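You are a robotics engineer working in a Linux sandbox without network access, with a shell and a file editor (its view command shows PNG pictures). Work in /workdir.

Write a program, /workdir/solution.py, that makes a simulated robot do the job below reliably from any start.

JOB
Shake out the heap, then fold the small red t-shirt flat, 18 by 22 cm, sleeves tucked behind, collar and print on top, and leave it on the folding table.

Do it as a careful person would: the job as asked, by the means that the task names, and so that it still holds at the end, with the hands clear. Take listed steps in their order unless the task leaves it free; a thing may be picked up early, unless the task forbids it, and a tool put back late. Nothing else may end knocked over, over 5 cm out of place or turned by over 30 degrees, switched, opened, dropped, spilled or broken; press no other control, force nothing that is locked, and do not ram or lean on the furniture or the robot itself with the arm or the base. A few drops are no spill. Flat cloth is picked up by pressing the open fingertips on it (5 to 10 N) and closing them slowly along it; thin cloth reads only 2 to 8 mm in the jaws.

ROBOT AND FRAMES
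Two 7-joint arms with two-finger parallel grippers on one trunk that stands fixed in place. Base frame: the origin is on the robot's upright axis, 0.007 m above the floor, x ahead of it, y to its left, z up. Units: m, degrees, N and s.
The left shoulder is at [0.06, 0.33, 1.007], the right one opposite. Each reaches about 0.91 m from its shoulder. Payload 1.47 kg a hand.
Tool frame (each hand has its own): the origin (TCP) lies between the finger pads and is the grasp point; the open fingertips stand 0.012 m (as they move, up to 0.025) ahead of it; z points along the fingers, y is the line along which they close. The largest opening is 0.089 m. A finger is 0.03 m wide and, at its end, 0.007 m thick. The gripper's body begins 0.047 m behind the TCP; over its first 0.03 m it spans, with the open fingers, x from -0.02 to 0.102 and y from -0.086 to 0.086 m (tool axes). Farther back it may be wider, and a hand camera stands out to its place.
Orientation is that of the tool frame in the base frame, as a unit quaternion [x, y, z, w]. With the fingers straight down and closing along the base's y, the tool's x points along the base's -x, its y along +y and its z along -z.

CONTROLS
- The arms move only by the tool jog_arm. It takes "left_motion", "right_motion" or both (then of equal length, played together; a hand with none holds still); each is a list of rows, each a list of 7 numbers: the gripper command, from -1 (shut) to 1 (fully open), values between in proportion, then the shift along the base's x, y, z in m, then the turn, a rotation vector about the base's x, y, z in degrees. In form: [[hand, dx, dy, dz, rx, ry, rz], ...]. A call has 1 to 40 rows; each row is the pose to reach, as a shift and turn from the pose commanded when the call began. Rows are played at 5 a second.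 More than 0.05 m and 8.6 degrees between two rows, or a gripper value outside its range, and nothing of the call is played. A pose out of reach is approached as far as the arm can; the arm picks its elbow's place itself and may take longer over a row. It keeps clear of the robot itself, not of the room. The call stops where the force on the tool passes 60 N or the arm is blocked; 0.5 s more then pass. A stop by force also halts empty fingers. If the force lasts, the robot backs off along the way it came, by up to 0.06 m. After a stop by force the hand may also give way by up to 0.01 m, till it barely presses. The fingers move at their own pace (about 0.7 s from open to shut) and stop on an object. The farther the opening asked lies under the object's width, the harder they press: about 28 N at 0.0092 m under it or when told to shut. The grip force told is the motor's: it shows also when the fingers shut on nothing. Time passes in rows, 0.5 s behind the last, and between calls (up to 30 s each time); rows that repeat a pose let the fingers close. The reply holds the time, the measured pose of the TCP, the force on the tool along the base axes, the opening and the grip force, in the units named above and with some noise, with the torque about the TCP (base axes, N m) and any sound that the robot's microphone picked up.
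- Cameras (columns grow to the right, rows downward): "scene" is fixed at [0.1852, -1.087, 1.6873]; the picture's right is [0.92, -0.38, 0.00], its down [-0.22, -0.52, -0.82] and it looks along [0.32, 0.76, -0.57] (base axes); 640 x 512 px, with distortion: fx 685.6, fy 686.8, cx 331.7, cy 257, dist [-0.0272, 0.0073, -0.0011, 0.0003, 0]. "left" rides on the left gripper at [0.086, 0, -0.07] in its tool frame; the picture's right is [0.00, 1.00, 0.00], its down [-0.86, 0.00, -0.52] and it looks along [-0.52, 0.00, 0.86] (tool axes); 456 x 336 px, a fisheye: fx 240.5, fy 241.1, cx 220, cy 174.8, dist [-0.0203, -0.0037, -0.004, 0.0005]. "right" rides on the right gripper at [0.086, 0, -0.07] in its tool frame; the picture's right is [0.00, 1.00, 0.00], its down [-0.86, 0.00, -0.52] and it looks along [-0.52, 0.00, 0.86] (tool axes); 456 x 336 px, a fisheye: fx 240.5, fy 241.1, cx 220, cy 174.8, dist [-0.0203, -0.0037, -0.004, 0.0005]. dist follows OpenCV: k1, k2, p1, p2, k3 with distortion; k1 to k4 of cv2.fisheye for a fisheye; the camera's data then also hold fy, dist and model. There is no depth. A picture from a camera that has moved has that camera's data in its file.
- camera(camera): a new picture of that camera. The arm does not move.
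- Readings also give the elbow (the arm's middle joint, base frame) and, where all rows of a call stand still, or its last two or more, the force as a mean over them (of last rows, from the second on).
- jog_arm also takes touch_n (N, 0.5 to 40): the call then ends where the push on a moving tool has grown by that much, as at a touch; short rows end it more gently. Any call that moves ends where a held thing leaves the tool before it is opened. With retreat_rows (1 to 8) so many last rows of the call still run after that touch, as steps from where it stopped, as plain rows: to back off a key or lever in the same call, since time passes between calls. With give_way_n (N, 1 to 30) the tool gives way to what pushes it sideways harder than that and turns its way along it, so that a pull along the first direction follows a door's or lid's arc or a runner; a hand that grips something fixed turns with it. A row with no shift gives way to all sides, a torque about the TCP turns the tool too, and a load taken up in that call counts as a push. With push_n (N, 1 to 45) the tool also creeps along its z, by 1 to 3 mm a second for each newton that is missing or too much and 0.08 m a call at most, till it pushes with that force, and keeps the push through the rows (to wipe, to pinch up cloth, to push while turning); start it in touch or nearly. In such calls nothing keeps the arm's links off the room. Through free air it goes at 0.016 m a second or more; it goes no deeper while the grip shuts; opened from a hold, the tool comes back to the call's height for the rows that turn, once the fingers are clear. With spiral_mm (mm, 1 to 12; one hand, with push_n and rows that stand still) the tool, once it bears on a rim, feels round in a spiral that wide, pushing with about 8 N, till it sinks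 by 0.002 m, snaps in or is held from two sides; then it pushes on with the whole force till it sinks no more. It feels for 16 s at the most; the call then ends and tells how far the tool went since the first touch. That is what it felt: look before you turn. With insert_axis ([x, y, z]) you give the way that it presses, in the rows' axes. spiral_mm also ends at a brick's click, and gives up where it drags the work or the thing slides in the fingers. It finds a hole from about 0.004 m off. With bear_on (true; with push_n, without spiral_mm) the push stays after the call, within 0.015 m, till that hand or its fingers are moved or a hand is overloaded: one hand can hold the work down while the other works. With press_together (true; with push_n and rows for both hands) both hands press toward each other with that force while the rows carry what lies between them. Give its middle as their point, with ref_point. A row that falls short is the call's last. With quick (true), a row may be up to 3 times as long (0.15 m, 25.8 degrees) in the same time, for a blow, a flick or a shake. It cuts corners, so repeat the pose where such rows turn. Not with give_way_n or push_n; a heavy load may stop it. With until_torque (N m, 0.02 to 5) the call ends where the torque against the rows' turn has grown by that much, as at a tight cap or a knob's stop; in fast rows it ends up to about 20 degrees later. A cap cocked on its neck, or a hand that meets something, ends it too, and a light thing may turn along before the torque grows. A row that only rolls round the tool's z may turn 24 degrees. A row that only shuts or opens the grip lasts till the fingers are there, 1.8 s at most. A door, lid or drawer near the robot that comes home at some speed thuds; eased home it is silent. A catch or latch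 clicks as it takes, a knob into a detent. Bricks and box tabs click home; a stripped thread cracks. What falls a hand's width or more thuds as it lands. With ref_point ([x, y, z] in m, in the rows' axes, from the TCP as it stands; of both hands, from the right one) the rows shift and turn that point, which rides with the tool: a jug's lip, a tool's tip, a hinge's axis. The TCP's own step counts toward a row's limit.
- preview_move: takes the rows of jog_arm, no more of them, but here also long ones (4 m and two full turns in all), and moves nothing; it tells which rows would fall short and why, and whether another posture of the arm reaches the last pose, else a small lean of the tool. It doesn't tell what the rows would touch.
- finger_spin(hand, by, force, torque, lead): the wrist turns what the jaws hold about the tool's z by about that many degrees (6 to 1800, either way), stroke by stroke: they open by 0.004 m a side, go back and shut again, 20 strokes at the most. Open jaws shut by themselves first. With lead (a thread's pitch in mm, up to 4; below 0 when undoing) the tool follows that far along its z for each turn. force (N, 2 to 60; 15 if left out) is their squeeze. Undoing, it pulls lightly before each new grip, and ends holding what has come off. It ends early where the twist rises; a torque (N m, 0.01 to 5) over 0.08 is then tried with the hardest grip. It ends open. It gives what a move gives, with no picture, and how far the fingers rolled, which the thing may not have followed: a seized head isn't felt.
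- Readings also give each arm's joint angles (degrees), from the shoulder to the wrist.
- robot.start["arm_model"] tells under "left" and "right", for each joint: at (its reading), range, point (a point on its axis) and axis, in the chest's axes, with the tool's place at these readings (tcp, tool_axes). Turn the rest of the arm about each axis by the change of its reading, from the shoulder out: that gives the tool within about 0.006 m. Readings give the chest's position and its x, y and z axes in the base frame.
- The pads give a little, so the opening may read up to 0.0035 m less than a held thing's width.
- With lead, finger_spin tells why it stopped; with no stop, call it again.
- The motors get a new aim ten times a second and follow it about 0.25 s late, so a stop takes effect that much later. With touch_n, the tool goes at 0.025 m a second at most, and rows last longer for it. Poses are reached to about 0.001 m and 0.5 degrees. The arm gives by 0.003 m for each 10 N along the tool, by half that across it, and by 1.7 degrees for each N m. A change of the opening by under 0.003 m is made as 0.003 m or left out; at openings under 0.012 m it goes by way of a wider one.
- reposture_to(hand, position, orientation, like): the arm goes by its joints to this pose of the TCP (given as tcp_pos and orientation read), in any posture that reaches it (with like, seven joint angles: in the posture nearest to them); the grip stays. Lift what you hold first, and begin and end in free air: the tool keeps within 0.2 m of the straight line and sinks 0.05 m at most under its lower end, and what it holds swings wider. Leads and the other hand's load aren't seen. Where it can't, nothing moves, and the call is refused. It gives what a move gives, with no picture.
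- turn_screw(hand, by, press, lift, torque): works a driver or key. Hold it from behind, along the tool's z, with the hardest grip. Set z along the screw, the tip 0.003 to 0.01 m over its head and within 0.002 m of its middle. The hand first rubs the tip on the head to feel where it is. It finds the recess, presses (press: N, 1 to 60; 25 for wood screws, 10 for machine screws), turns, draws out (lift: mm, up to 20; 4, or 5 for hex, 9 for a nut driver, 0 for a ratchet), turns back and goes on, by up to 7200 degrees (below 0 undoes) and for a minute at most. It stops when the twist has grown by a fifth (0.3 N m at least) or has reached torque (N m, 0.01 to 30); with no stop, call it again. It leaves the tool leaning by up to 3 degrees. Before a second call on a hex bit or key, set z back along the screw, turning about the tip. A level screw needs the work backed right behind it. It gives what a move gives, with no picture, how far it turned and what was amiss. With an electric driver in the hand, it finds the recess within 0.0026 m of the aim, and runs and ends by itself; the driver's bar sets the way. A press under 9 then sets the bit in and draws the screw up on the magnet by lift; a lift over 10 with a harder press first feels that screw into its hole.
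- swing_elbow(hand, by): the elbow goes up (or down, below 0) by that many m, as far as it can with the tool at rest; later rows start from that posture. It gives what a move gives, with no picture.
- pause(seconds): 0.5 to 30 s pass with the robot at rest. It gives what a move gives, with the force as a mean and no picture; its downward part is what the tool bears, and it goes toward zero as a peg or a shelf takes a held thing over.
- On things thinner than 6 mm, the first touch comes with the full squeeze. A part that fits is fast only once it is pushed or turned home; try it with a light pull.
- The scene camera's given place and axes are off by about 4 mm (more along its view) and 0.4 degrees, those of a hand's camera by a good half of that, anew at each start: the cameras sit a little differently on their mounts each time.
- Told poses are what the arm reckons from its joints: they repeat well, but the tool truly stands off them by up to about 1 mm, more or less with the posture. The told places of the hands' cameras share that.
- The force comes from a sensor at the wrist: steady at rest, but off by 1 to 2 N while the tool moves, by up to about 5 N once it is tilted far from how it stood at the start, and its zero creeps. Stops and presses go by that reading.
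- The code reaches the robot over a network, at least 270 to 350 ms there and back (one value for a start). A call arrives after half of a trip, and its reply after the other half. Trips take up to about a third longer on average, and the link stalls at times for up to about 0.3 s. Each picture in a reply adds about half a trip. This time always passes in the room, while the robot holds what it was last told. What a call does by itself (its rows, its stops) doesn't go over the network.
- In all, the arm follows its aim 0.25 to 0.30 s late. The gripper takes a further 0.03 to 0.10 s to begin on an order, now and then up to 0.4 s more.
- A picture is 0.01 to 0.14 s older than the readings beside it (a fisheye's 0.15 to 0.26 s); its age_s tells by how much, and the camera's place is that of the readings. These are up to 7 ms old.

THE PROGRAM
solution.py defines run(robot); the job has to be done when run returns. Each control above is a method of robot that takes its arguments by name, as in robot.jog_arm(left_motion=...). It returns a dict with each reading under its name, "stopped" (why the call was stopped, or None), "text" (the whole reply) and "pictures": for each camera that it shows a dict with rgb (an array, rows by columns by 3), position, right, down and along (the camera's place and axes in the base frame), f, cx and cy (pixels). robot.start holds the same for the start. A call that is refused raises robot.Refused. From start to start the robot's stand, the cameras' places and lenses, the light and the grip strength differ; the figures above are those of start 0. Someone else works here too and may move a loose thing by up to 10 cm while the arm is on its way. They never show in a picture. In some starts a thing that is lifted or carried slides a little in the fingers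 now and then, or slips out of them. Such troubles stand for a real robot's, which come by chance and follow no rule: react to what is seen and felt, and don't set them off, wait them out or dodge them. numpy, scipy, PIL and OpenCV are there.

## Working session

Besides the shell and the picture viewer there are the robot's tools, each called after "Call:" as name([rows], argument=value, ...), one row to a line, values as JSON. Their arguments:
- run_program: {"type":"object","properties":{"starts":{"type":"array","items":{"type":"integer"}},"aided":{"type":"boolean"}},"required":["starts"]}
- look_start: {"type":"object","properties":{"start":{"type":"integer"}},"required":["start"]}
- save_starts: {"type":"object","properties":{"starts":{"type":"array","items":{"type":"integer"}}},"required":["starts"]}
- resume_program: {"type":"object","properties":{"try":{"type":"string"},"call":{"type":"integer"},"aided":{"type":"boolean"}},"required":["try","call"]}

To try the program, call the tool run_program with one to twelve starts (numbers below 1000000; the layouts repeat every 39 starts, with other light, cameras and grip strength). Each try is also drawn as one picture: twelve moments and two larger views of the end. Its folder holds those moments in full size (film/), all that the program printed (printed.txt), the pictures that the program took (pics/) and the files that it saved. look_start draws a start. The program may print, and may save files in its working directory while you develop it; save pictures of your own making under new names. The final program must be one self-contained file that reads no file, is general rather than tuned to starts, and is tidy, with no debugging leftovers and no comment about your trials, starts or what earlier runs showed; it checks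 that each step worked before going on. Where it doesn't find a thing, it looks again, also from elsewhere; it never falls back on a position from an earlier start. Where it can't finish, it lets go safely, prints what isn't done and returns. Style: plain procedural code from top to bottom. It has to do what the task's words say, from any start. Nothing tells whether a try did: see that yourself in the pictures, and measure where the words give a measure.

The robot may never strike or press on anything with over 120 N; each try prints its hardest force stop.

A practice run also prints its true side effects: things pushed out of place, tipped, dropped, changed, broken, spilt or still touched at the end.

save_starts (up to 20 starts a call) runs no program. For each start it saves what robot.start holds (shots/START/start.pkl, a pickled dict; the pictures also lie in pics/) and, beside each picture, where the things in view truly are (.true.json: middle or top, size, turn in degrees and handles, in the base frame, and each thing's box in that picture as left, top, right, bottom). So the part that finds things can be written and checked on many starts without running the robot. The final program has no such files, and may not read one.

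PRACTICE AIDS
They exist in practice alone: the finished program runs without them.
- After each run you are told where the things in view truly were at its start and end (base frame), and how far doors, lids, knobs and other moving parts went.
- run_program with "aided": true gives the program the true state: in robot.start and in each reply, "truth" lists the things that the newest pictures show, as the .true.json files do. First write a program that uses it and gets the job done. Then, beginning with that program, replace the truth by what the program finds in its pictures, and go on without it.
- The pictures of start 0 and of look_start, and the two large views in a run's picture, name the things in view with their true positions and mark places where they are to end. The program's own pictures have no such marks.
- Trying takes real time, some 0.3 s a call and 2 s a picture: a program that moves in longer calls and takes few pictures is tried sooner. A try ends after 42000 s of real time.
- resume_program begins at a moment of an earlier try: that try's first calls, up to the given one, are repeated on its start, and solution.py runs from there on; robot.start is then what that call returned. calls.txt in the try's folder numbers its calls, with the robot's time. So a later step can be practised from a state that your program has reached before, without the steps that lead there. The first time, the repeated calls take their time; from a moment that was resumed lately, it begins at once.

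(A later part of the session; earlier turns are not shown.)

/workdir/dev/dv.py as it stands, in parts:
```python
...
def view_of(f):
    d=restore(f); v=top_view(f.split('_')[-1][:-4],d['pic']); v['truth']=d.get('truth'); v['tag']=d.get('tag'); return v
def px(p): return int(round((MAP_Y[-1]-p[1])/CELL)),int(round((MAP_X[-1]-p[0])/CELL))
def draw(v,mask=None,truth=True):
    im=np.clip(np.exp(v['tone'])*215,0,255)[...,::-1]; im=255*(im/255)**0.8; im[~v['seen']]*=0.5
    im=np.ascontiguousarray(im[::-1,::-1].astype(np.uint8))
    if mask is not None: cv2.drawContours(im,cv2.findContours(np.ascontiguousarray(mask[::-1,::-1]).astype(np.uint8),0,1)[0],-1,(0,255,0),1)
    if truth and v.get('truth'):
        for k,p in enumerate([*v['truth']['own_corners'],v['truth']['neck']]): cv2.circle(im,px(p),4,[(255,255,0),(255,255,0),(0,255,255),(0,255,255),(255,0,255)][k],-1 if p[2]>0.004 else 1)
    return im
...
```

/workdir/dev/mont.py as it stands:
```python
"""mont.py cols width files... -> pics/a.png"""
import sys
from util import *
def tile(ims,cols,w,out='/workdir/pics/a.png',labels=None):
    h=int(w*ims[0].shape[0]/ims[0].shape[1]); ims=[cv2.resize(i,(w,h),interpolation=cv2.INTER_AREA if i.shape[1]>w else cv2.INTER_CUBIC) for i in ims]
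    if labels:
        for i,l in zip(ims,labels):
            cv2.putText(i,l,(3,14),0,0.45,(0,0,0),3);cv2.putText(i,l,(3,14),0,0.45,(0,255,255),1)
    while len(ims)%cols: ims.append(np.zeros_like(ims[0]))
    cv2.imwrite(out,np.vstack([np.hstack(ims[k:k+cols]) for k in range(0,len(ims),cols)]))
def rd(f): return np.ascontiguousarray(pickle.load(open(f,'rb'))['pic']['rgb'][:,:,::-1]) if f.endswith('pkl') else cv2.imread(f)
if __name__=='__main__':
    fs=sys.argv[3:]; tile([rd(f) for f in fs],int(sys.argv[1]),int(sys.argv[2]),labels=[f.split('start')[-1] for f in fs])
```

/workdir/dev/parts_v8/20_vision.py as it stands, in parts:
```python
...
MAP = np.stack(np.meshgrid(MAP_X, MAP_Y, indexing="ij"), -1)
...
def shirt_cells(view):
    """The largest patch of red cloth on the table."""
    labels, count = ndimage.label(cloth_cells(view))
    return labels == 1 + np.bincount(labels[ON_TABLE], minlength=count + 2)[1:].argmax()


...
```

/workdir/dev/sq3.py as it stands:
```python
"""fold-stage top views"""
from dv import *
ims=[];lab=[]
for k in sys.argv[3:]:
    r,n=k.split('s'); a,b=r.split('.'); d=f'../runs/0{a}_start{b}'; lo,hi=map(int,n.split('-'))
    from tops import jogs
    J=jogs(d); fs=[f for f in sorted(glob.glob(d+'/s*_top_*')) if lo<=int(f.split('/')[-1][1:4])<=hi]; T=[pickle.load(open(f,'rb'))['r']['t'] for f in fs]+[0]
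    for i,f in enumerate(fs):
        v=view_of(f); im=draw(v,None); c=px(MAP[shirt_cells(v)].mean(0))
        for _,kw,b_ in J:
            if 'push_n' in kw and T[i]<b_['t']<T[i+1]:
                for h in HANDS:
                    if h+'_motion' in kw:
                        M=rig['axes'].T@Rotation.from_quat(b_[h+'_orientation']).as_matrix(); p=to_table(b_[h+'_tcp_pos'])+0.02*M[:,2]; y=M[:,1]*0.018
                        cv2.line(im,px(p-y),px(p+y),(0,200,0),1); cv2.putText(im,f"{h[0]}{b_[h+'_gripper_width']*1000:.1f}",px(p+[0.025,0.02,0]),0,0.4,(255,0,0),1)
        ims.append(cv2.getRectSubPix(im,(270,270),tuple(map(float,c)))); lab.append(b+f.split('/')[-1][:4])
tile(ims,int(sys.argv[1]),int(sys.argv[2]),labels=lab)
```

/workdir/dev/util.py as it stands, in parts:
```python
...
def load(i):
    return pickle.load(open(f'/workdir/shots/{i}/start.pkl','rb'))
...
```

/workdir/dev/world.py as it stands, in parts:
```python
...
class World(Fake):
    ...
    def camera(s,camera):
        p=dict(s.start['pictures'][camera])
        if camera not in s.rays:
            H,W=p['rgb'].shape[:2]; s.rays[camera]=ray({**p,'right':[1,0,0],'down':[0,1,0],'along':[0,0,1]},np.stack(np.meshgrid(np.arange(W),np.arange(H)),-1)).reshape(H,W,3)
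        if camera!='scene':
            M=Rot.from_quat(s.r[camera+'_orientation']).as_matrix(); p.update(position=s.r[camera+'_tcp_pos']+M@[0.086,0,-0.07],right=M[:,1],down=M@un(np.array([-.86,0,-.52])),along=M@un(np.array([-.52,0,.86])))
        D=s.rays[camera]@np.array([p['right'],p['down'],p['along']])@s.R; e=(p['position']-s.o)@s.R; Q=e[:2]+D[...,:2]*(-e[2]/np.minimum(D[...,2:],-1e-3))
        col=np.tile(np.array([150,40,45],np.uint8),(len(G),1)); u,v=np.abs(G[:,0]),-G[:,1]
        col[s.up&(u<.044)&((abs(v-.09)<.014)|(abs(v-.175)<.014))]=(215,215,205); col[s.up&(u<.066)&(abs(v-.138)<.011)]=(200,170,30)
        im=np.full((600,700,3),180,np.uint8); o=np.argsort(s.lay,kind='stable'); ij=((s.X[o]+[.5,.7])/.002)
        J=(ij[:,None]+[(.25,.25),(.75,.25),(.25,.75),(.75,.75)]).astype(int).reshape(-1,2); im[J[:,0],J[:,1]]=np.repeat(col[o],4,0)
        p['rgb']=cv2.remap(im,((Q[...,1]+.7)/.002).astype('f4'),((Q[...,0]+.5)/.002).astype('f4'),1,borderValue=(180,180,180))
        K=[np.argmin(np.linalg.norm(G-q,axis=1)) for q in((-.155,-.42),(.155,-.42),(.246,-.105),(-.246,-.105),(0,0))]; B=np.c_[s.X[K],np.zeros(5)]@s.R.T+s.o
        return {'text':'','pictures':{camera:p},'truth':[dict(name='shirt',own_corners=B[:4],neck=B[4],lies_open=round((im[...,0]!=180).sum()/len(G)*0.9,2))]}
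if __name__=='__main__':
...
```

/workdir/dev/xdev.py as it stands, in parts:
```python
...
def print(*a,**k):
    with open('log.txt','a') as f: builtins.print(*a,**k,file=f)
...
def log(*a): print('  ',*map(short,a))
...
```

View /workdir/pics/a.png

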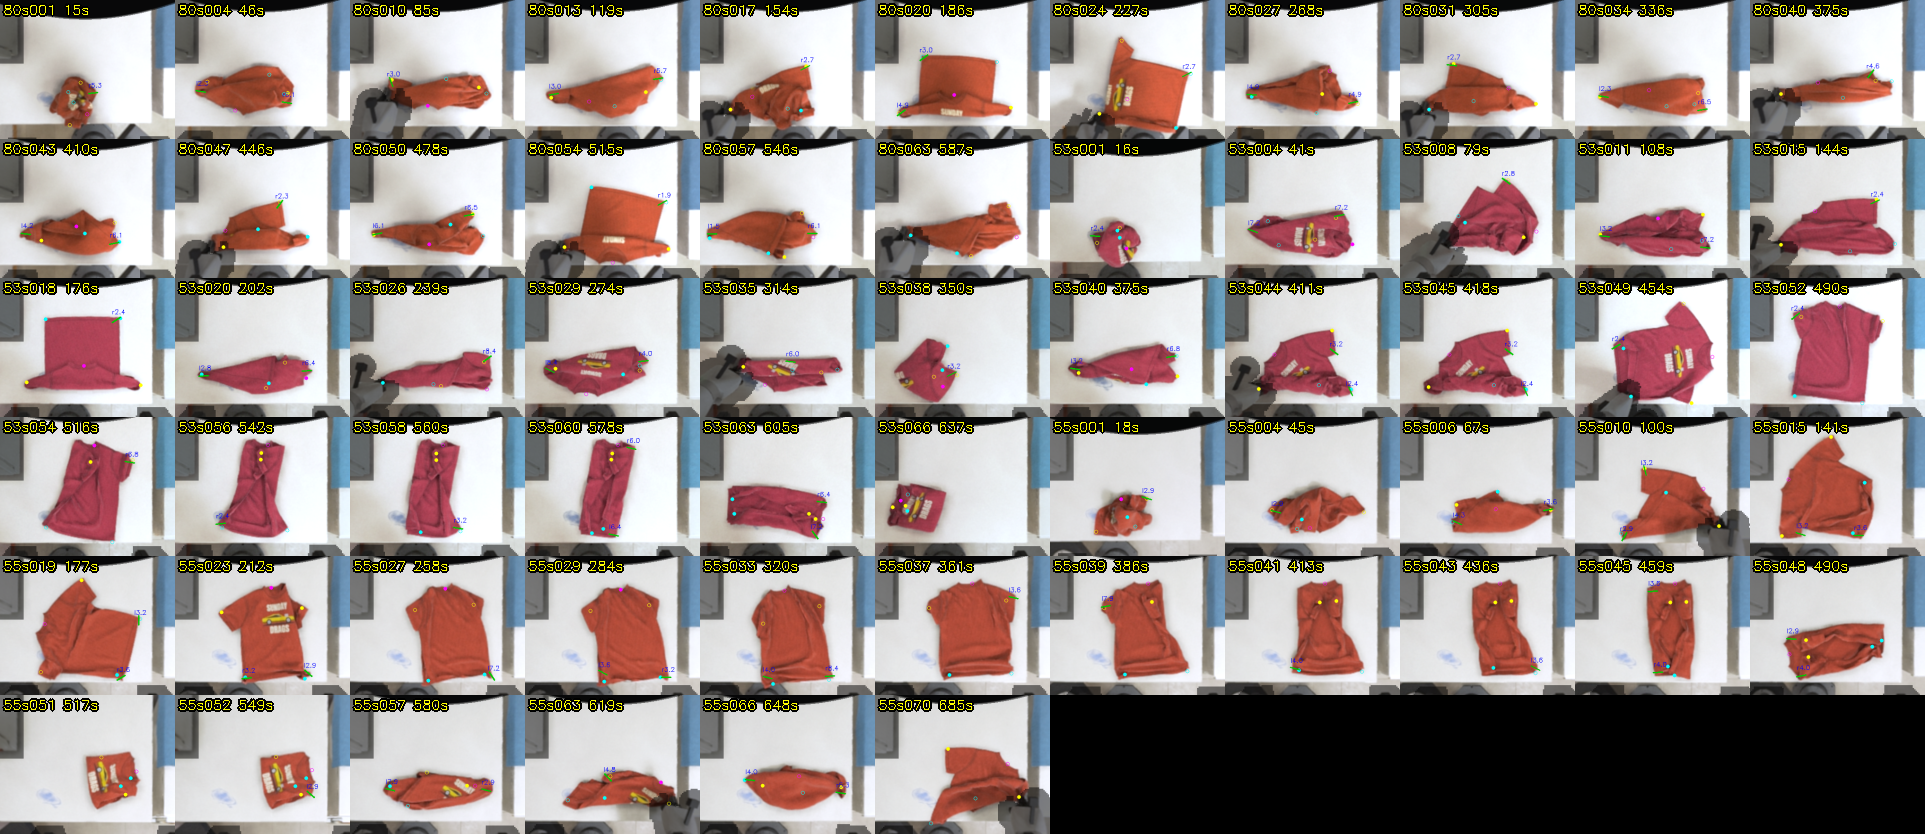

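```bash
cd /workdir/dev; cat > t83.py <<'E'
"""rounds in which the first option failed"""
import sys,re
n=0;bad=0
for d in sys.argv[1:]:
    for blk in open(d+'/log.txt').read().split('== ')[1:]:
        L=[l.strip() for l in blk.split('\n')]; O=[l for l in L if l.startswith(('pair','single'))]
        if not O: continue
        n+=1; did=any('pinch' in l or 'shift' in l for l in L)
        if len(O)>1 or not did:
            c0=float(O[0].split()[1]); c1=float(O[-1].split()[1])
            if c1-c0>0.5 or not did or O[0][0]!=O[-1][0]:
                bad+=1; print(d[-12:].replace('_start','.').strip('/s0'),L[0][:4],re.sub(r'(\.\d\d)\d',r'\1',O[0]).replace(', ',','),'=>',len(O),O[-1][:12] if did else 'release')
print(n,bad)
E
python3 t83.py ../runs/029_start* ../runs/028_start*
```

```text
29.107 s043 pair 1.08 [-0.18,-0.19] [0.08,-0.21] [[0.03,0.11],[0.01,-0.14]] => 2 single 3.696
29.137 s004 single 5.09 [-0.10,-0.07] False => 4 single 5.683
29.137 s020 single 4.14 [-0.12,-0.29] False => 2 pair 4.897 [
29.137 s025 pair 3.70 [-0.17,-0.20] [0.09,-0.16] [[0.26,0.18],[0.01,0.14]] => 2 single 3.701
29.48 s032 pair 2.08 [-0.15,-0.27] [0.2,-0.28] [[0.00,-0.15],[0.34,-0.18]] => 5 single 3.308
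29.8 s025 pair 2.90 [-0.18,-0.22] [0.02,-0.27] [[0.01,-0.07],[0.00,0.13]] => 4 single 4.098
29.8 s055 pair 3.23 [-0.14,-0.26] [0.06,-0.28] [[0.21,0.17],[0.01,0.14]] => 2 single 4.150
29.85 s037 pair 2.17 [-0.16,-0.01] [-0.15,-0.29] [[0.09,-0.13],[0.36,-0.14]] => 3 pair 3.377 [
28.34 s056 pair 1.87 [0.13,0.09] [-0.05,0.16] [[0.01,-0.14],[0.20,-0.21]] => 4 pair 3.800 [
28.34 s062 pair 1.82 [0.13,0.08] [-0.06,0.14] [[0.01,-0.14],[0.20,-0.22]] => 2 pair 2.431 [
28.37 s013 pair 1.44 [0.17,0.04] [-0.11,0.15] [[0.01,-0.14],[0.3,-0.23]] => 2 pair 2.228 [
28.37 s044 pair 0.89 [-0.14,-0.30] [0.11,-0.30] [[0.00,0.10],[0.00,-0.14]] => 7 single 4.228
28.42 s042 pair -1.48 [-0.13,0.13] [-0.07,-0.26] None => 6 single 4.995
28.56 s063 pair 0.17 [-0.11,0.09] [0.05,0.16] [[0.05,0.04],[0.00,-0.13]] held => 1 release
28.98 s032 pair 1.37 [-0.18,-0.21] [0.01,-0.30] [[0.02,0.08],[0.00,-0.14]] => 2 pair 3.112 [
28.98 s058 single 4.94 [-0.18,-0.00] False => 2 single 5.603
350 16
```

```bash
cd /workdir/dev; for k in 53:018 53:044 80:024 80:031 80:047 80:054 85:024 107:015 107:022; do s=${k%:*}; n=${k#*:}; echo $s; grep -A7 "== s$n" ../runs/029_start$s/log.txt | grep -E "==|lie|pair|single" | cut -c1-150; done; cat parts/25_shirt.py
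```

```text
53
== s018 176s 0.72 0.022
   lie 0.717 True down -179.404 [0.171, -0.048] 1.017 area 0.104
   single 3.995 [0.162, -0.193] True
== s020 202s 0.35 0.041
53
== s044 411s 0.51 0.048
   lie 0.543 True up 41.014 [-0.287, -0.175] 1.004 area 0.070
== s045 418s 0.53 0.048
   lie 0.561 True up 40.955 [-0.287, -0.174] 1.005 area 0.075
80
== s024 227s 0.65 0.035
   lie 0.499 True up 78.572 [-0.114, -0.253] 1.016 area 0.091
== s025 234s 0.68 0.052
   lie 0.500 True up 78.370 [-0.114, -0.253] 1.012 area 0.096
80
== s031 305s 0.41 0.04
   lie 0.238 False down -45.379 [-0.329, 0.134] 1.007 area 0.057
== s032 311s 0.42 0.04
   lie 0.216 False down -45.346 [-0.329, 0.133] 1.008 area 0.061
   single 5.117 [0.061, 0.08] True
80
== s047 446s 0.35 0.05
   lie 0.372 False down 46.648 [-0.323, -0.206] 1.004 area 0.050
== s048 452s 0.36 0.05
   lie 0.399 False down 46.782 [-0.324, -0.206] 1.005 area 0.052
   single 5.132 [0.063, -0.143] True
80
== s054 515s 0.68 0.026
   lie 0.530 True down 167.502 [0.113, -0.135] 1.009 area 0.096
== s055 521s 0.68 0.026
   lie 0.544 True down 167.186 [0.113, -0.135] 1.008 area 0.098
   pair 3.237 [-0.143, -0.262] [0.069, -0.28] [[0.219, 0.179], [0.011, 0.149]] 
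   single 4.150 [0.069, -0.28] True
85
== s024 259s 0.7 0.032
   lie 0.679 True down -177.363 [0.083, -0.022] 1.018 area 0.104
   single 3.527 [0.081, -0.171] True
107
== s015 139s 0.44 0.037
   lie 0.235 False up -107.583 [-0.05, 0.088] 0.987 area 0.060
== s016 146s 0.45 0.034
   lie 0.214 False up -107.644 [-0.05, 0.087] 0.986 area 0.063
107
== s022 204s 0.63 0.032
   lie 0.590 True down 173.802 [0.133, -0.111] 1.025 area 0.091
   pair 3.242 [-0.114, 0.134] [0.104, -0.258] [[0.265, -0.212], [0.013, 0.146]] held


# ---------------------------------------------------------------- recognising the shirt

# The shirt's cut as it lies face down: x from the hem to the collar, y to the wearer's left.
LENGTH = 0.42
WIDTH, HEIGHT = 0.18, 0.22
HALF_CUT = {"hem": (0.0, 0.155), "armpit": (0.247, 0.152), "cuff": (0.233, 0.196), "sleeve": (0.315, 0.246),
            "shoulder": (0.378, 0.15), "collar": (LENGTH, 0.048), "neck": (0.404, 0.026)}
CUT = np.vstack([np.array(list(HALF_CUT.values())) * [1, -1], list(HALF_CUT.values())[::-1]])
STRIP = np.array([(0, -1), (0.4, -1), (LENGTH, -0.53), (LENGTH, 0.53), (0.4, 1), (0, 1)]) * [1, WIDTH / 2]
PRINT_MIDDLE, PRINT_SIZE = np.array([0.287, 0.0]), np.array([0.115, 0.135])


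def normals_of(rim):
    return -across(unit(np.roll(rim, -2, 0) - np.roll(rim, 2, 0)).T).T


def pattern_of(*polygons):
    rims = [evenly(polygon, 0.004) for polygon in polygons]
    return cKDTree(np.vstack(rims)), np.vstack([normals_of(rim) for rim in rims])


SPREAD, PARTLY_FOLDED = pattern_of(CUT), pattern_of(CUT, STRIP)


def spun(points, degrees):
    return np.asarray(points) @ np.array([heading(degrees), heading(degrees + 90)])


def placed(lie, points):
    """Where points of the cut are on the table when the shirt lies so."""
    return lie["hem"] + lie["size"] * spun(points, lie["angle"])


def on_cut(lie, points):
    return spun(points - lie["hem"], -lie["angle"]) / lie["size"]


def cells_within(polygon):
    corners = np.round((polygon - MAP[0, 0]) / CELL).astype(np.int32)[:, ::-1]
    return cv2.fillPoly(np.zeros(MAP.shape[:2], np.uint8), [corners], 1) > 0


def print_cells(view):
    """Cells of the shirt that show the white lettering or the yellow car."""
    green, inner = view["tone"][..., 1], morph(view["shirt"], cv2.MORPH_ERODE, 0.006) & view["seen"]
    return inner & (green > 0.45 * np.median(green[view["shirt"]]))


def likely_lies(rim, weight, pattern, angles):
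    """Placements of the cut that many stretches of a rim vote for."""
    normals, lies = normals_of(rim), []
    for angle in angles:
        mine, its = np.nonzero(normals @ spun(pattern[1], angle).T > 0.95)
        cells = np.round((rim[mine] - spun(pattern[0].data[its] - [0.24, 0], angle)) / 0.005).astype(int)
        low = cells.min(0)
        votes = np.zeros(cells.max(0) - low + 1, np.float32)
        np.add.at(votes, tuple((cells - low).T), weight[mine])
        votes = cv2.GaussianBlur(votes, (0, 0), 1.3)
        middle = (np.unravel_index(votes.argmax(), votes.shape) + low) * 0.005
        lies.append((votes.max(), {"hem": middle - 0.24 * heading(angle), "angle": angle, "size": 1.0}))
    return [lie for _, lie in sorted(lies, key=lambda option: -option[0])[:36]]


def agreement(lie, rim, pattern, slack):
    """For each rim point: how well it lies on the cut's rim, how far outside that it is, and the normal there."""
    points = on_cut(lie, rim)
    nearest = pattern[0].query(points)[1]
    offset, normals = points - pattern[0].data[nearest], pattern[1][nearest]
    aligned = np.clip(((normals_of(points) * normals).sum(1) - 0.75) / 0.2, 0, 1)
    return aligned * np.exp(-(offset ** 2).sum(1) / (2 * slack ** 2)), (offset * normals).sum(1), normals


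def refined(lie, rim, weight, pattern):
    """The lie shifted, turned and sized to fit the rim closely."""
    for slack in (0.012, 0.01, 0.008, 0.006, 0.006):
        match, outside, normals = agreement(lie, rim, pattern, slack)
        points = on_cut(lie, rim)
        slopes = np.column_stack([normals, (across(points.T).T * normals).sum(1), (points * normals).sum(1)])
        weighted = slopes.T * match * weight
        step = np.linalg.solve(weighted @ slopes + np.diag([0.3, 0.3, 0.02, 0.6]),
                               weighted @ outside + [0, 0, 0, 0.6 * (1 - lie["size"])])
        lie = {"hem": placed(lie, step[:2]), "angle": lie["angle"] + np.degrees(step[2]),
               "size": float(np.clip(lie["size"] + step[3], 0.93, 1.07))}
    return lie


def recognise(view):
    """How the shirt's flat part lies: place, turn and size, which face is up, and how sure that is."""
    rim = outline(view["shirt"])
    weight = np.interp(rim[:, 0], [FRONT + 0.03, FRONT + 0.07], [0.25, 1.0])
    printed, best = print_cells(view), None
    for lie in likely_lies(rim, weight, SPREAD, range(0, 360, 5)):
        lie = refined(lie, rim, weight, SPREAD)
        match = agreement(lie, rim, SPREAD, 0.007)[0]
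        run = ndimage.uniform_filter1d(match, 25, mode="wrap")
        stray = view["shirt"] & ~morph(cells_within(placed(lie, CUT)), cv2.MORPH_DILATE, 0.012)
        zone = cells_within(placed(lie, PRINT_MIDDLE + 0.58 * PRINT_SIZE * [(1, 1), (-1, 1), (-1, -1), (1, -1)]))
        shown, astray = (printed & zone).sum() * CELL ** 2, (printed & ~zone).sum() * CELL ** 2
        score = 0.004 * (match * run) @ weight - 12 * stray.sum() * CELL ** 2 + 40 * shown - 20 * astray
        if best is None or score > best["score"]:
            best = {**lie, "score": score, "face_up": shown > 0.0002, "rim": rim, "match": match}
    collar_turned_down = abs(wrap(best["angle"])) > 140 and np.percentile(on_cut(best, rim)[:, 0], 97) < 0.295
    return {**best, "face_up": best["face_up"] != collar_turned_down,
            "sure": bool(best["score"] > 0.33 and area_of(view["shirt"]) > 0.062)}


def tracked(view, earlier):
    """How the partly folded shirt lies, given roughly how it should; None if it has lost its shape."""
    rim = outline(view["shirt"])
    weight = np.ones(len(rim))
    guesses = [earlier] + likely_lies(rim, weight, PARTLY_FOLDED, earlier["angle"] + np.arange(-30, 31, 5))
    lies = [refined(lie, rim, weight, PARTLY_FOLDED) for lie in guesses]
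    scores = [agreement(lie, rim, PARTLY_FOLDED, 0.014)[0].mean()
              - min(np.linalg.norm(lie["hem"] - earlier["hem"]), 0.06) for lie in lies]
    log("tracked", max(scores), lies[np.argmax(scores)])
    return lies[np.argmax(scores)] if max(scores) > 0.35 else None
```

```bash
cd /workdir/dev; python3 t52.py ../runs/024_start* ../runs/023_start* 2>&1 | cut -c1-260; grep -n "may_keep\|let_go(\[rig" ../runs/024_start*/solution.py ../runs/023_start*/solution.py| cut -d: -f3- | sort | uniq -c
```

```text
23 r N2>39 N2H2/42>49 >51 H1h1/30>84 h0/34>90 FOLD >18 >18
24 r T2>36 T1*t2/48>67 h1*/34>77 h2H2*/32>84 H2h3/30>86 FOLD >20
25 l t2>36 t4*T1/44>63 H2h1/32>92 H1*>36 H2*T2/52>59 t1/37>86 h1/30>66 H6*>41 H1*N5*/48>43 N5*H1*/45>53 h1/44>71 h8*H1/37>34 H2T2*/48>63 t1/39>89 h1/32>82 h0T1/35>92 H1/27>87 h1*H4*/28>90 FOLD >27 H4>41 N5h2/47>40
27 r N4*>31 H2>30 H8*T2/41>51 t1>41 t1*T2/47>64 H1/33>75 H3*h1/26>84 H4*h2/27>89 FOLD N8*N5>49 H3*>34 H2*T1*/44>40 >41 h1>42 h0*t9/43>47 T1/33>74 H0/25>69 H3*h1/24>83 FOLD >19
28 l N5>30 H1*>41 H2*T1/49>51 t1/35>56 T1>37 T1t2*/48>86 h1/40>88 FOLD >18
30 l N7>32 H2>36 H1*T2/50>53 t1/38>80 h1/29>59 h6H0*/29>72 h1T9/33>66 H3*/31>72 h1*H2*/31>76 h2*T1/36>68 N5*>32 T4*>39 N5*h4*/42>56 T1/35>69 H1/42>57 T3h2/32>81 h4H1/24>94 FOLD >26 h4*>24
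31 r H10>37 T1>37 T1*H2/46>46 >48 h12*>29 T2>38 T2*H2/49>37 t3>36 t2h3*/47>50 T1/47>66 H1/35>59 T1/46>55 >56 T1*h1/32>77 >80 h1H1/33>94 H2*h2*/29>90 FOLD >18
32 r T5>32 T7t2/44>68 h1/28>68 h2*H1*/32>93 H2h1/30>95 FOLD t6*N8>51 h3*t7*/40>76 H1/25>75 h2>40 h3*t2/48>68 T1/33>51 >55 t1>36 t1T2*/47>77 H1/34>90 H3h1/29>87 FOLD >28
41 l t7*>39 t7*h3/44>32 H1*>38 H1*T1>35 T0H2/51>45 t1/47>54 h2/32>51 >52 T1t4*/45>49 h1/36>47 t5>32 t4*T2/45>57 H2/28>54 H6h1/20>68 h8*H7/22>70 h6t1/46>38 >40 T1>42 T2t3/47>57 h1*/31>30 H2>38 H2T3/52>51 t1/36>58 h3/30>52
51 l t3*>31 t2>41 t1*h2*/48>65 T10/44>64 >66 H1h1/32>90 H2*h2*/32>83 H1*h2*/32>86 h1*T3/31>86 H1/28>86 FOLD >28 H3>36 N4*h2*/47>51 H1*/44>66 h1>38 h1t2*/52>55 T2/36>66 H1/31>74 h3*H1*/27>86 h3*H1*/30>83 h3*N6/38>58 H6/31>44
59 l N6*>42 t8h3/48>52 T1/39>72 t4*H1/37>68 H4*h1/25>68 h2T7*/25>20 t1>45 t0h1/52>67 T1/50>66 H1*/35>78 T1/50>70 H1*/35>57 H3h2/18>69 H5*t1/43>33 t1T2*/47>74 H1/36>80 t4*T9/42>66 H1/35>72 t4*T9/40>60 t6*T1/45>73 H1/37>51
Traceback (most recent call last):
  File "/workdir/dev/t52.py", line 8, in <module>
    restore(fs[-1]); near,far=sorted(HANDS, key=lambda hand: np.linalg.norm(shoulder(hand)[:2] - [0, -0.05]))
            ~~^^^^
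IndexError: list index out of range
```

```bash
cd /workdir/dev; diff <(sed -n '/^def shake_rows/,/^def put_down/p' ../runs/024_start31/solution.py) <(sed -n '/^def shake_rows/,/^def put_down/p' parts/40_shaking.py) | grep '^<'; for b in 024_start24 024_start27 024_start31 024_start32 028_start36 028_start42 028_start44 029_start45 029_start52 029_start55; do echo $b $(grep -E -A6 "laid.*True True" ../runs/$b/log.txt | grep -E "laid|^==" | awk '/laid/{printf "%s tr%s %s%s>", $2,$5,$7,$8; p=1} /^==/&&p{printf "%s | ",$4; p=0}'); done
```

```text
<     ahead = np.array([1, 1, 1, 1, 1, 1, 0.95, 0.7, 0.35, 0]) * travel
<     heights = 0.04 + np.array([0.39, 0.41, 0.38, 0.32, 0.43, 0.36, 0.22, 0.11, 0.06, 0]) * min(1, depth / 0.38)
< def slide_rows(x, y):
<     """Rows that shift both hands along the table with the shirt's edge between them."""
<     steps = [both_hands(begin, middle + shift, facing, gap, 0.042)
<              for shift in np.linspace((0, 0), (x, y), 3 + int(abs(y) / 0.04))[1:]]
< def handy_for_far_arm(points):
<     """Whether the far hand reaches these points with ease, without passing close by the other shoulder."""
<     near, far = shoulder(rig["near"])[:2], shoulder(rig["far"])[:2]
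<     passing = SIDE[rig["far"]] * unit(points - far) @ across(near - far)
<     return (np.linalg.norm(points - far, axis=-1) < 0.78) & (passing > 0.2)
< 
< 
< def slide_within_reach():
<     """Draw the laid shirt along the table until the far hand will be able to take what the near one holds."""
<     near, far = tcp_of(rig["near"])[:2], tcp_of(rig["far"])[:2]
<     shifts = [y for y in SIDE[rig["far"]] * np.arange(0.28, 0.03, -0.02)
<               if far[1] + y > RIGHT + 0.03 and not handy_for_far_arm(near + [0, 0.9 * y])]
<     rows = first(slide_rows(0, y) for y in shifts)
<     log("slide", shifts[:1], rows and rows[-1][rig["near"]]["point"], rig["why"], rows and str(rows[-1][rig["near"]]["joints"].round().astype(int)))
<     if rows:
<         perform(rows, "draw the shirt along")
< 
< 
<         perform(first(slide_rows(shift, 0) for shift in inward), "get the shirt onto the table")
< def shake_by_both_hands(grips):
<     """Lift, stretch and shake the pinched shirt and throw it out flat; `grips` are the held points of the cut, if known."""
<     last = known and throws_needed(grips) < 1
<         below = hung(grips, CUT)[:, 0]
<         depth, wanted = max(below.max(), 0.27), hung(grips, CUT if last else HEM_CORNERS)
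<         xs = (-0.13, -0.15) if last else [np.interp(-below.min(), [0.05, 0.15], [-0.135, -0.115])]
<         depth, wanted, xs = np.interp(gap, [0.36, 0.46], [0.35, 0.29]), [(0.25, 0.2), (0.25, -0.2)], [-0.115]
<     sites = lay_sites(gap, depth, xs, wanted)
<     handing_over = known and grips[HANDS.index(rig["near"]), 0] < 0.12
<     if last and slide_rows(-0.02, 0):
<         perform(slide_rows(-0.02, 0), "draw the shirt smooth")
<     elif handing_over:
<         slide_within_reach()
<     let_go(HANDS if handing_over else [rig["near"]], OUTWARD_STROKES)
024_start24 0.302 tr[0.14, ([-0.15,-0.1]>0.86 |
024_start27 0.256 tr[0.12, ([-0.15,-0.07]>0.84 | 0.266 tr[0.12, ([-0.15,-0.08]>0.89 | 0.241 tr[0.12, ([-0.15,-0.11]>0.83 |
024_start31 0.291 tr[0.14, ([-0.15,-0.08]>0.9 |
024_start32 0.297 tr[0.14, ([-0.15,-0.09]>0.95 | 0.285 tr[0.14, ([-0.15,-0.08]>0.87 |
028_start36 0.251 tr[0.12, ([-0.125,-0.17]>0.71 | 0.284 tr[0.12, ([-0.14,-0.15]>0.75 | 0.315 tr[0.12, ([-0.14,-0.08]>0.85 | 0.283 tr[0.12, ([-0.14,-0.09]>0.74 | 0.297 tr[0.12, ([-0.14,-0.06]>0.92 |
028_start42 0.292 tr[0.1, ([-0.14,-0.06]>0.69 | 0.284 tr[0.08, ([-0.125,-0.09]>0.87 | 0.292 tr[0.1, ([-0.14,-0.04]>0.71 |
028_start44 0.341 tr[0.14, ([-0.14,-0.1]>0.9 | 0.307 tr[0.14, ([-0.14,-0.11]>0.97 | 0.286 tr[0.14, ([-0.14,-0.12]>0.77 | 0.296 tr[0.14, ([-0.14,-0.13]>0.82 |
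029_start45 0.321 tr[0.1, ([-0.14,-0.07]>0.7 | 0.226 tr[0.08, ([-0.125,-0.16]>0.86 |
029_start52 0.332 tr[0.1, ([-0.125,-0.08]>0.75 | 0.244 tr[0.1, ([-0.125,-0.06]>0.79 | 0.273 tr[0.1, ([-0.125,-0.07]>0.78 |
029_start55 0.357 tr[0.08, ([-0.125,-0.04]>0.82 | 0.293 tr[0.1, ([-0.14,-0.07]>0.84 | 0.301 tr[0.1, ([-0.14,-0.12]>0.74 | 0.300 tr[0.1, ([-0.14,-0.12]>0.73 | 0.296 tr[0.08, ([-0.125,-0.13]>0.81 |
```

```bash
cd /workdir/dev; cat > t84.py <<'E'
"""views after hem throws"""
from dv import *
rows=[]
for d in sorted(glob.glob('../runs/02[489]_start*')):
    if not os.path.exists(d+'/log.txt'): continue
    B=open(d+'/log.txt').read().split('== ')[1:]
    for a,b in zip(B,B[1:]):
        m=re.search(r'laid ([\d.]+) (\w+) (\w+) \[([-\d.]+)',a)
        if not m or float(m[1])>0.34: continue
        f=glob.glob(f'{d}/{b[:4]}_top*')
        if not f: continue
        t=pickle.load(open(f[0],'rb'))['truth']
        if not t or t['own_corners'][:2,0].max()>-0.05: continue
        rows.append((t['lies_open'],f[0],d.split('/')[-1].replace('_start','.')[1:]+b[:4]+f" {t['lies_open']:.2f} t{float(m[4])*100:.0f} g{float(m[1])*100:.0f}"))
rows.sort(); print(len(rows)); pickle.dump(rows,open('hem.pk','wb'))
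rows=[r for r in rows if r[0]>0.68]
ims=[]
for r in rows:
    v=view_of(r[1]); im=draw(v,None); c=px(MAP[shirt_cells(v)].mean(0)); ims.append(cv2.getRectSubPix(im,(260,250),tuple(map(float,c))))
tile(ims,10,195,labels=[r[2] for r in rows])
E
python3 t84.py
```

```text
87
```

View /workdir/pics/a.png

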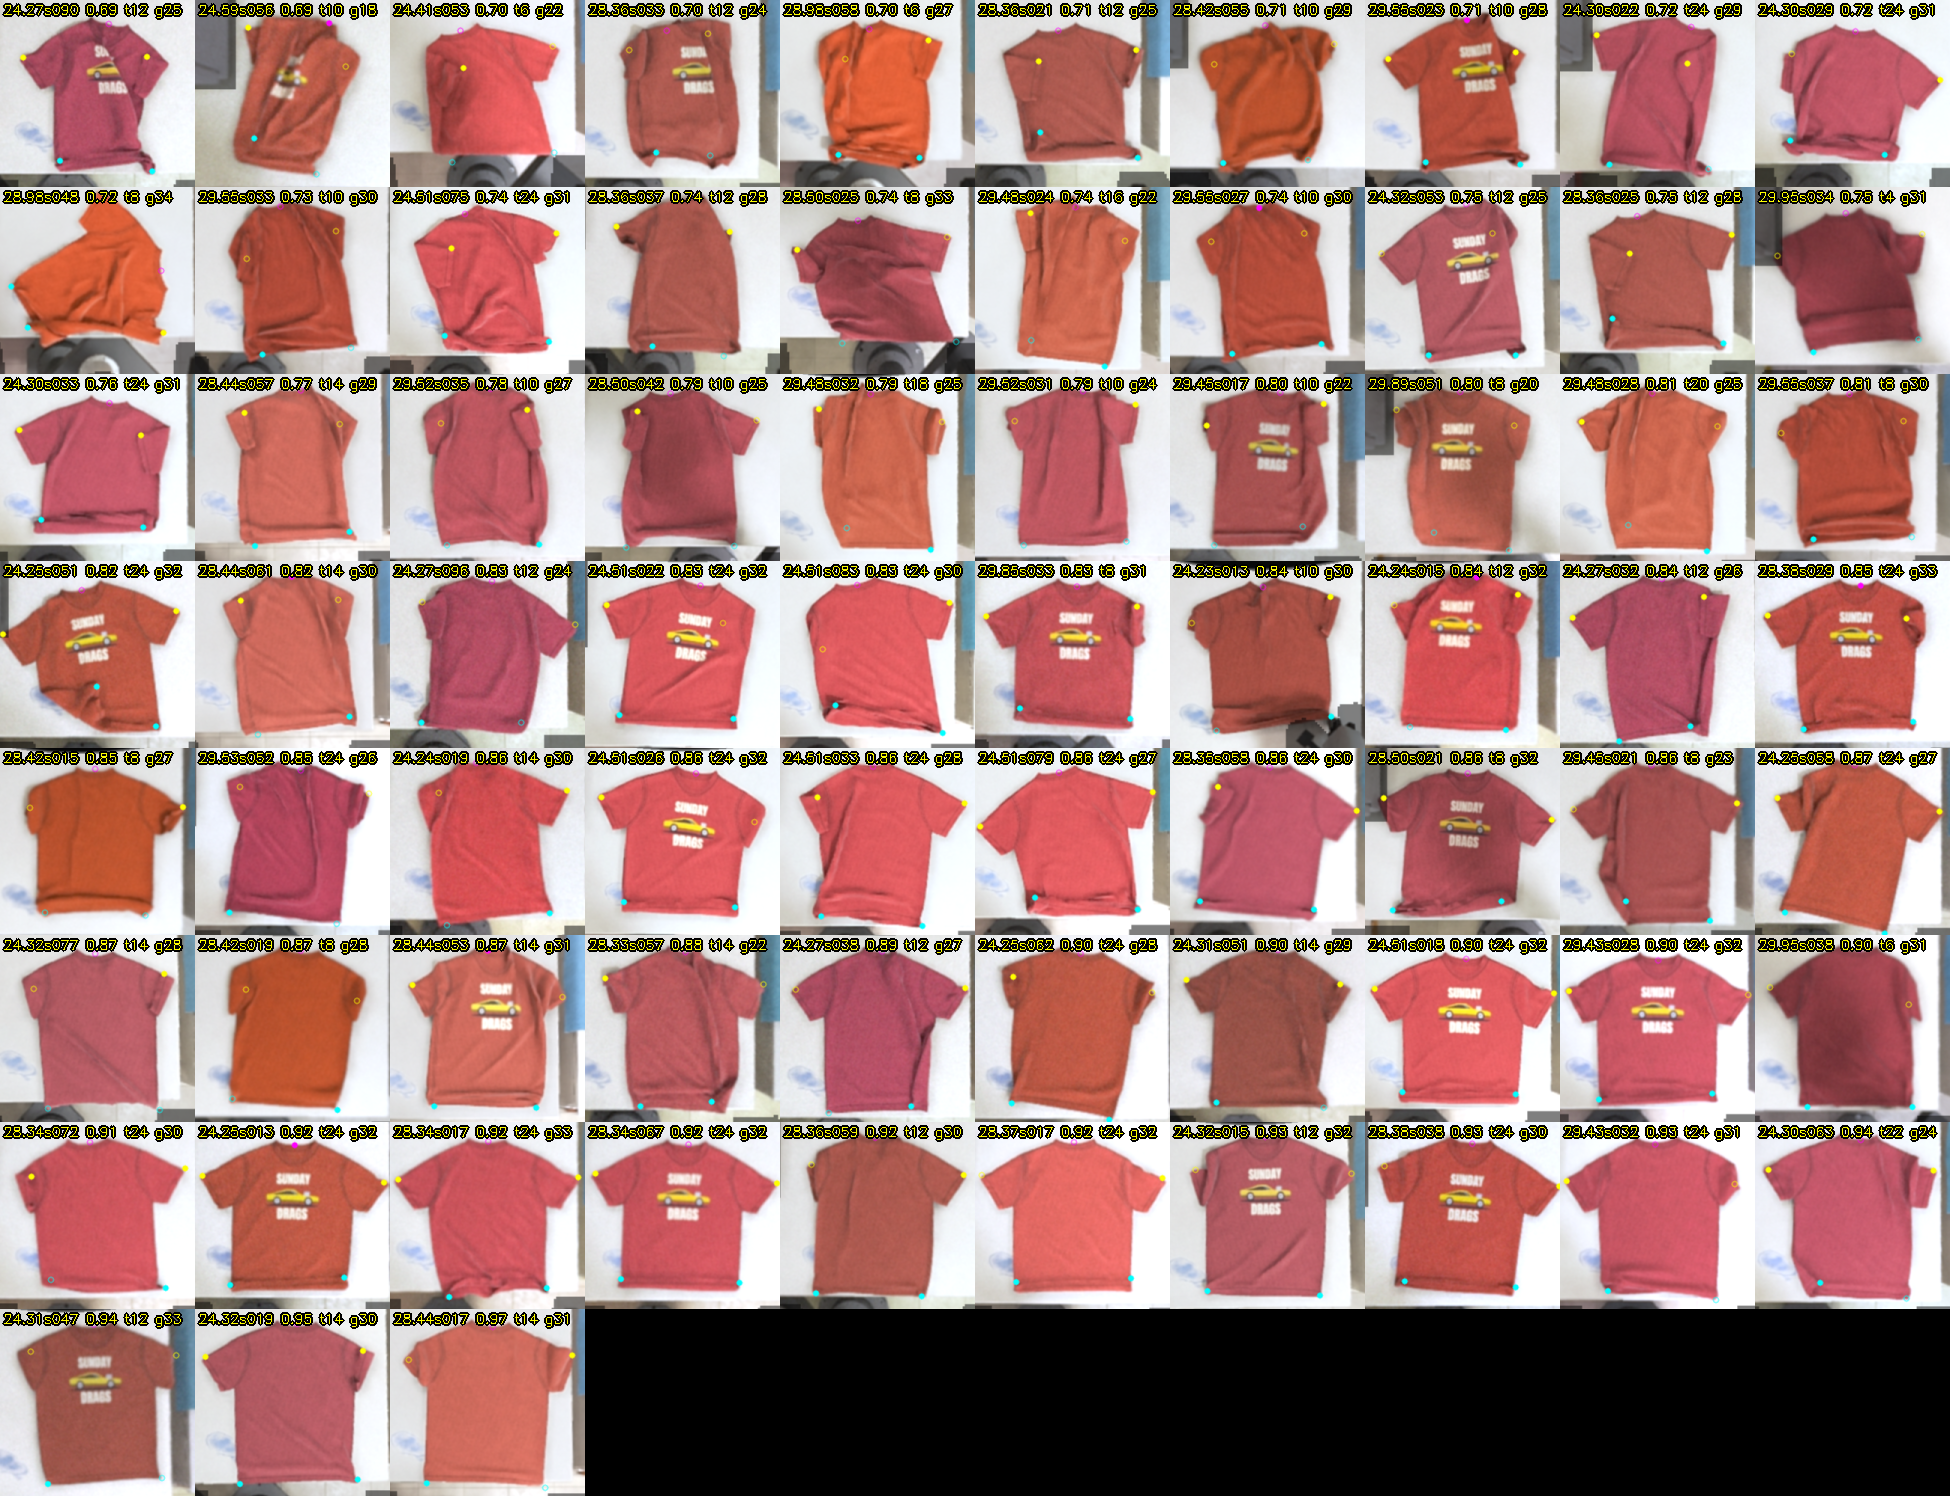

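```bash
cd /workdir/dev; python3 sq3.py 8 240 29.89s14-26 29.95s38-51 29.53s52-66 29.43s43-55; grep -E "carry|pinch|strip" ../runs/029_start89/log.txt | sed -n '/strip/,+3p' | cut -c1-170;  for s in 95 53 43; do grep -E "carry|pinch|strip|goal" ../runs/029_start$s/log.txt | grep -v 'reach\|arms' | sed -n '/strip/,+8p' | cut -c1-170; done
```

```text
   strip 0.184 0.437 {hem:[-0.079, -0.293] size:1.000 angle:77.066}
   carry {left:([-0.046, 0.116] [-0.088, -0.383] 0.010) right:([0.078, 0.059] [-0.076, -0.331] 0.010)} (45 25) (arms [0.033, -0.137, 0.182])
   carry {left:([-0.046, 0.116] [-0.088, -0.383] 0.010) right:([0.078, 0.059] [-0.076, -0.331] 0.010)} (None -25) True
237s/1923 pinch l[-0.044, 0.119, 0.028]w1.9 r[0.076, 0.061, 0.03]w1.9
   strip 0.192 0.437 {hem:[-0.176, -0.084] size:1.000 angle:-5.169}
   goal {hem:[-0.017, 0.114] angle:-100.000 size:1.000}
   carry {left:([-0.17, -0.159] None None) right:([0.215, -0.181] None None)} ((0.800 1) (0.800 0) (0.400 1) (0.200 0)) True
444s/3905 pinch l[-0.168, -0.165, 0.031]w5.5 r[0.22, -0.181, 0.03]w6.4
   strip 0.186 0.437 {hem:[0.001, 0.129] size:1.000 angle:-104.210}
   carry {left:([-0.154, -0.231] [0.087, 0.345] 0.010) right:([-0.021, -0.264] [0.087, 0.344] 0.010)} (45 25) True
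470s/4370 pinch l[-0.152, -0.236, 0.03]w2.4 r[-0.022, -0.265, 0.031]w6.8
534s/5700 pinch r[0.096, 0.096, 0.031]w7.9
559s/6134 pinch r[-0.165, -0.03, 0.032]w7.3
   strip 0.173 0.413 {hem:[-0.174, -0.001] size:1.000 angle:-11.740}
   goal {hem:[-0.017, 0.177] angle:-100.000 size:1.000}
   carry {left:([-0.157, -0.072] None None) right:([0.201, -0.152] None None)} ((0.800 1) (0.800 0) (0.400 1) (0.200 0)) True
595s/7911 pinch l[-0.161, -0.075, 0.029]w6.4 r[0.205, -0.151, 0.03]w6.0
   strip 0.189 0.418 {hem:[-0.021, 0.188] size:1.000 angle:-98.109}
   carry {left:([-0.16, -0.183] [0.05, 0.351] 0.010) right:([-0.018, -0.216] [0.054, 0.376] 0.010)} (None -25) True
625s/8293 pinch l[-0.161, -0.188, 0.031]w7.2 r[-0.022, -0.215, 0.03]w6.4
   strip 0.184 0.427 {hem:[-0.179, -0.066] size:1.000 angle:360.702}
   goal {hem:[-0.017, 0.156] angle:-100.000 size:1.000}
   carry {left:([-0.154, 0.005] None None) right:([0.221, -0.132] None None)} ((0.800 1) (0.800 0) (0.400 1) (0.200 0)) True
427s/3858 pinch l[-0.159, 0.007, 0.029]w6.8 r[0.22, -0.128, 0.029]w3.2
   strip 0.192 0.423 {hem:[-0.001, 0.157] size:1.000 angle:-101.935}
   carry {left:([-0.154, -0.218] [0.078, 0.37] 0.010) right:([-0.016, -0.236] [0.073, 0.348] 0.010)} (45 25) (right room [0.059, 0.119, 0.074])
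   carry {left:([-0.154, -0.218] [0.078, 0.37] 0.010) right:([-0.016, -0.236] [0.073, 0.348] 0.010)} (None -25) True
455s/4260 pinch l[-0.155, -0.218, 0.032]w0.0 r[-0.016, -0.231, 0.031]w4.0
   strip 0.189 0.426 {hem:[-0.0, 0.148] size:1.000 angle:-103.326}
```

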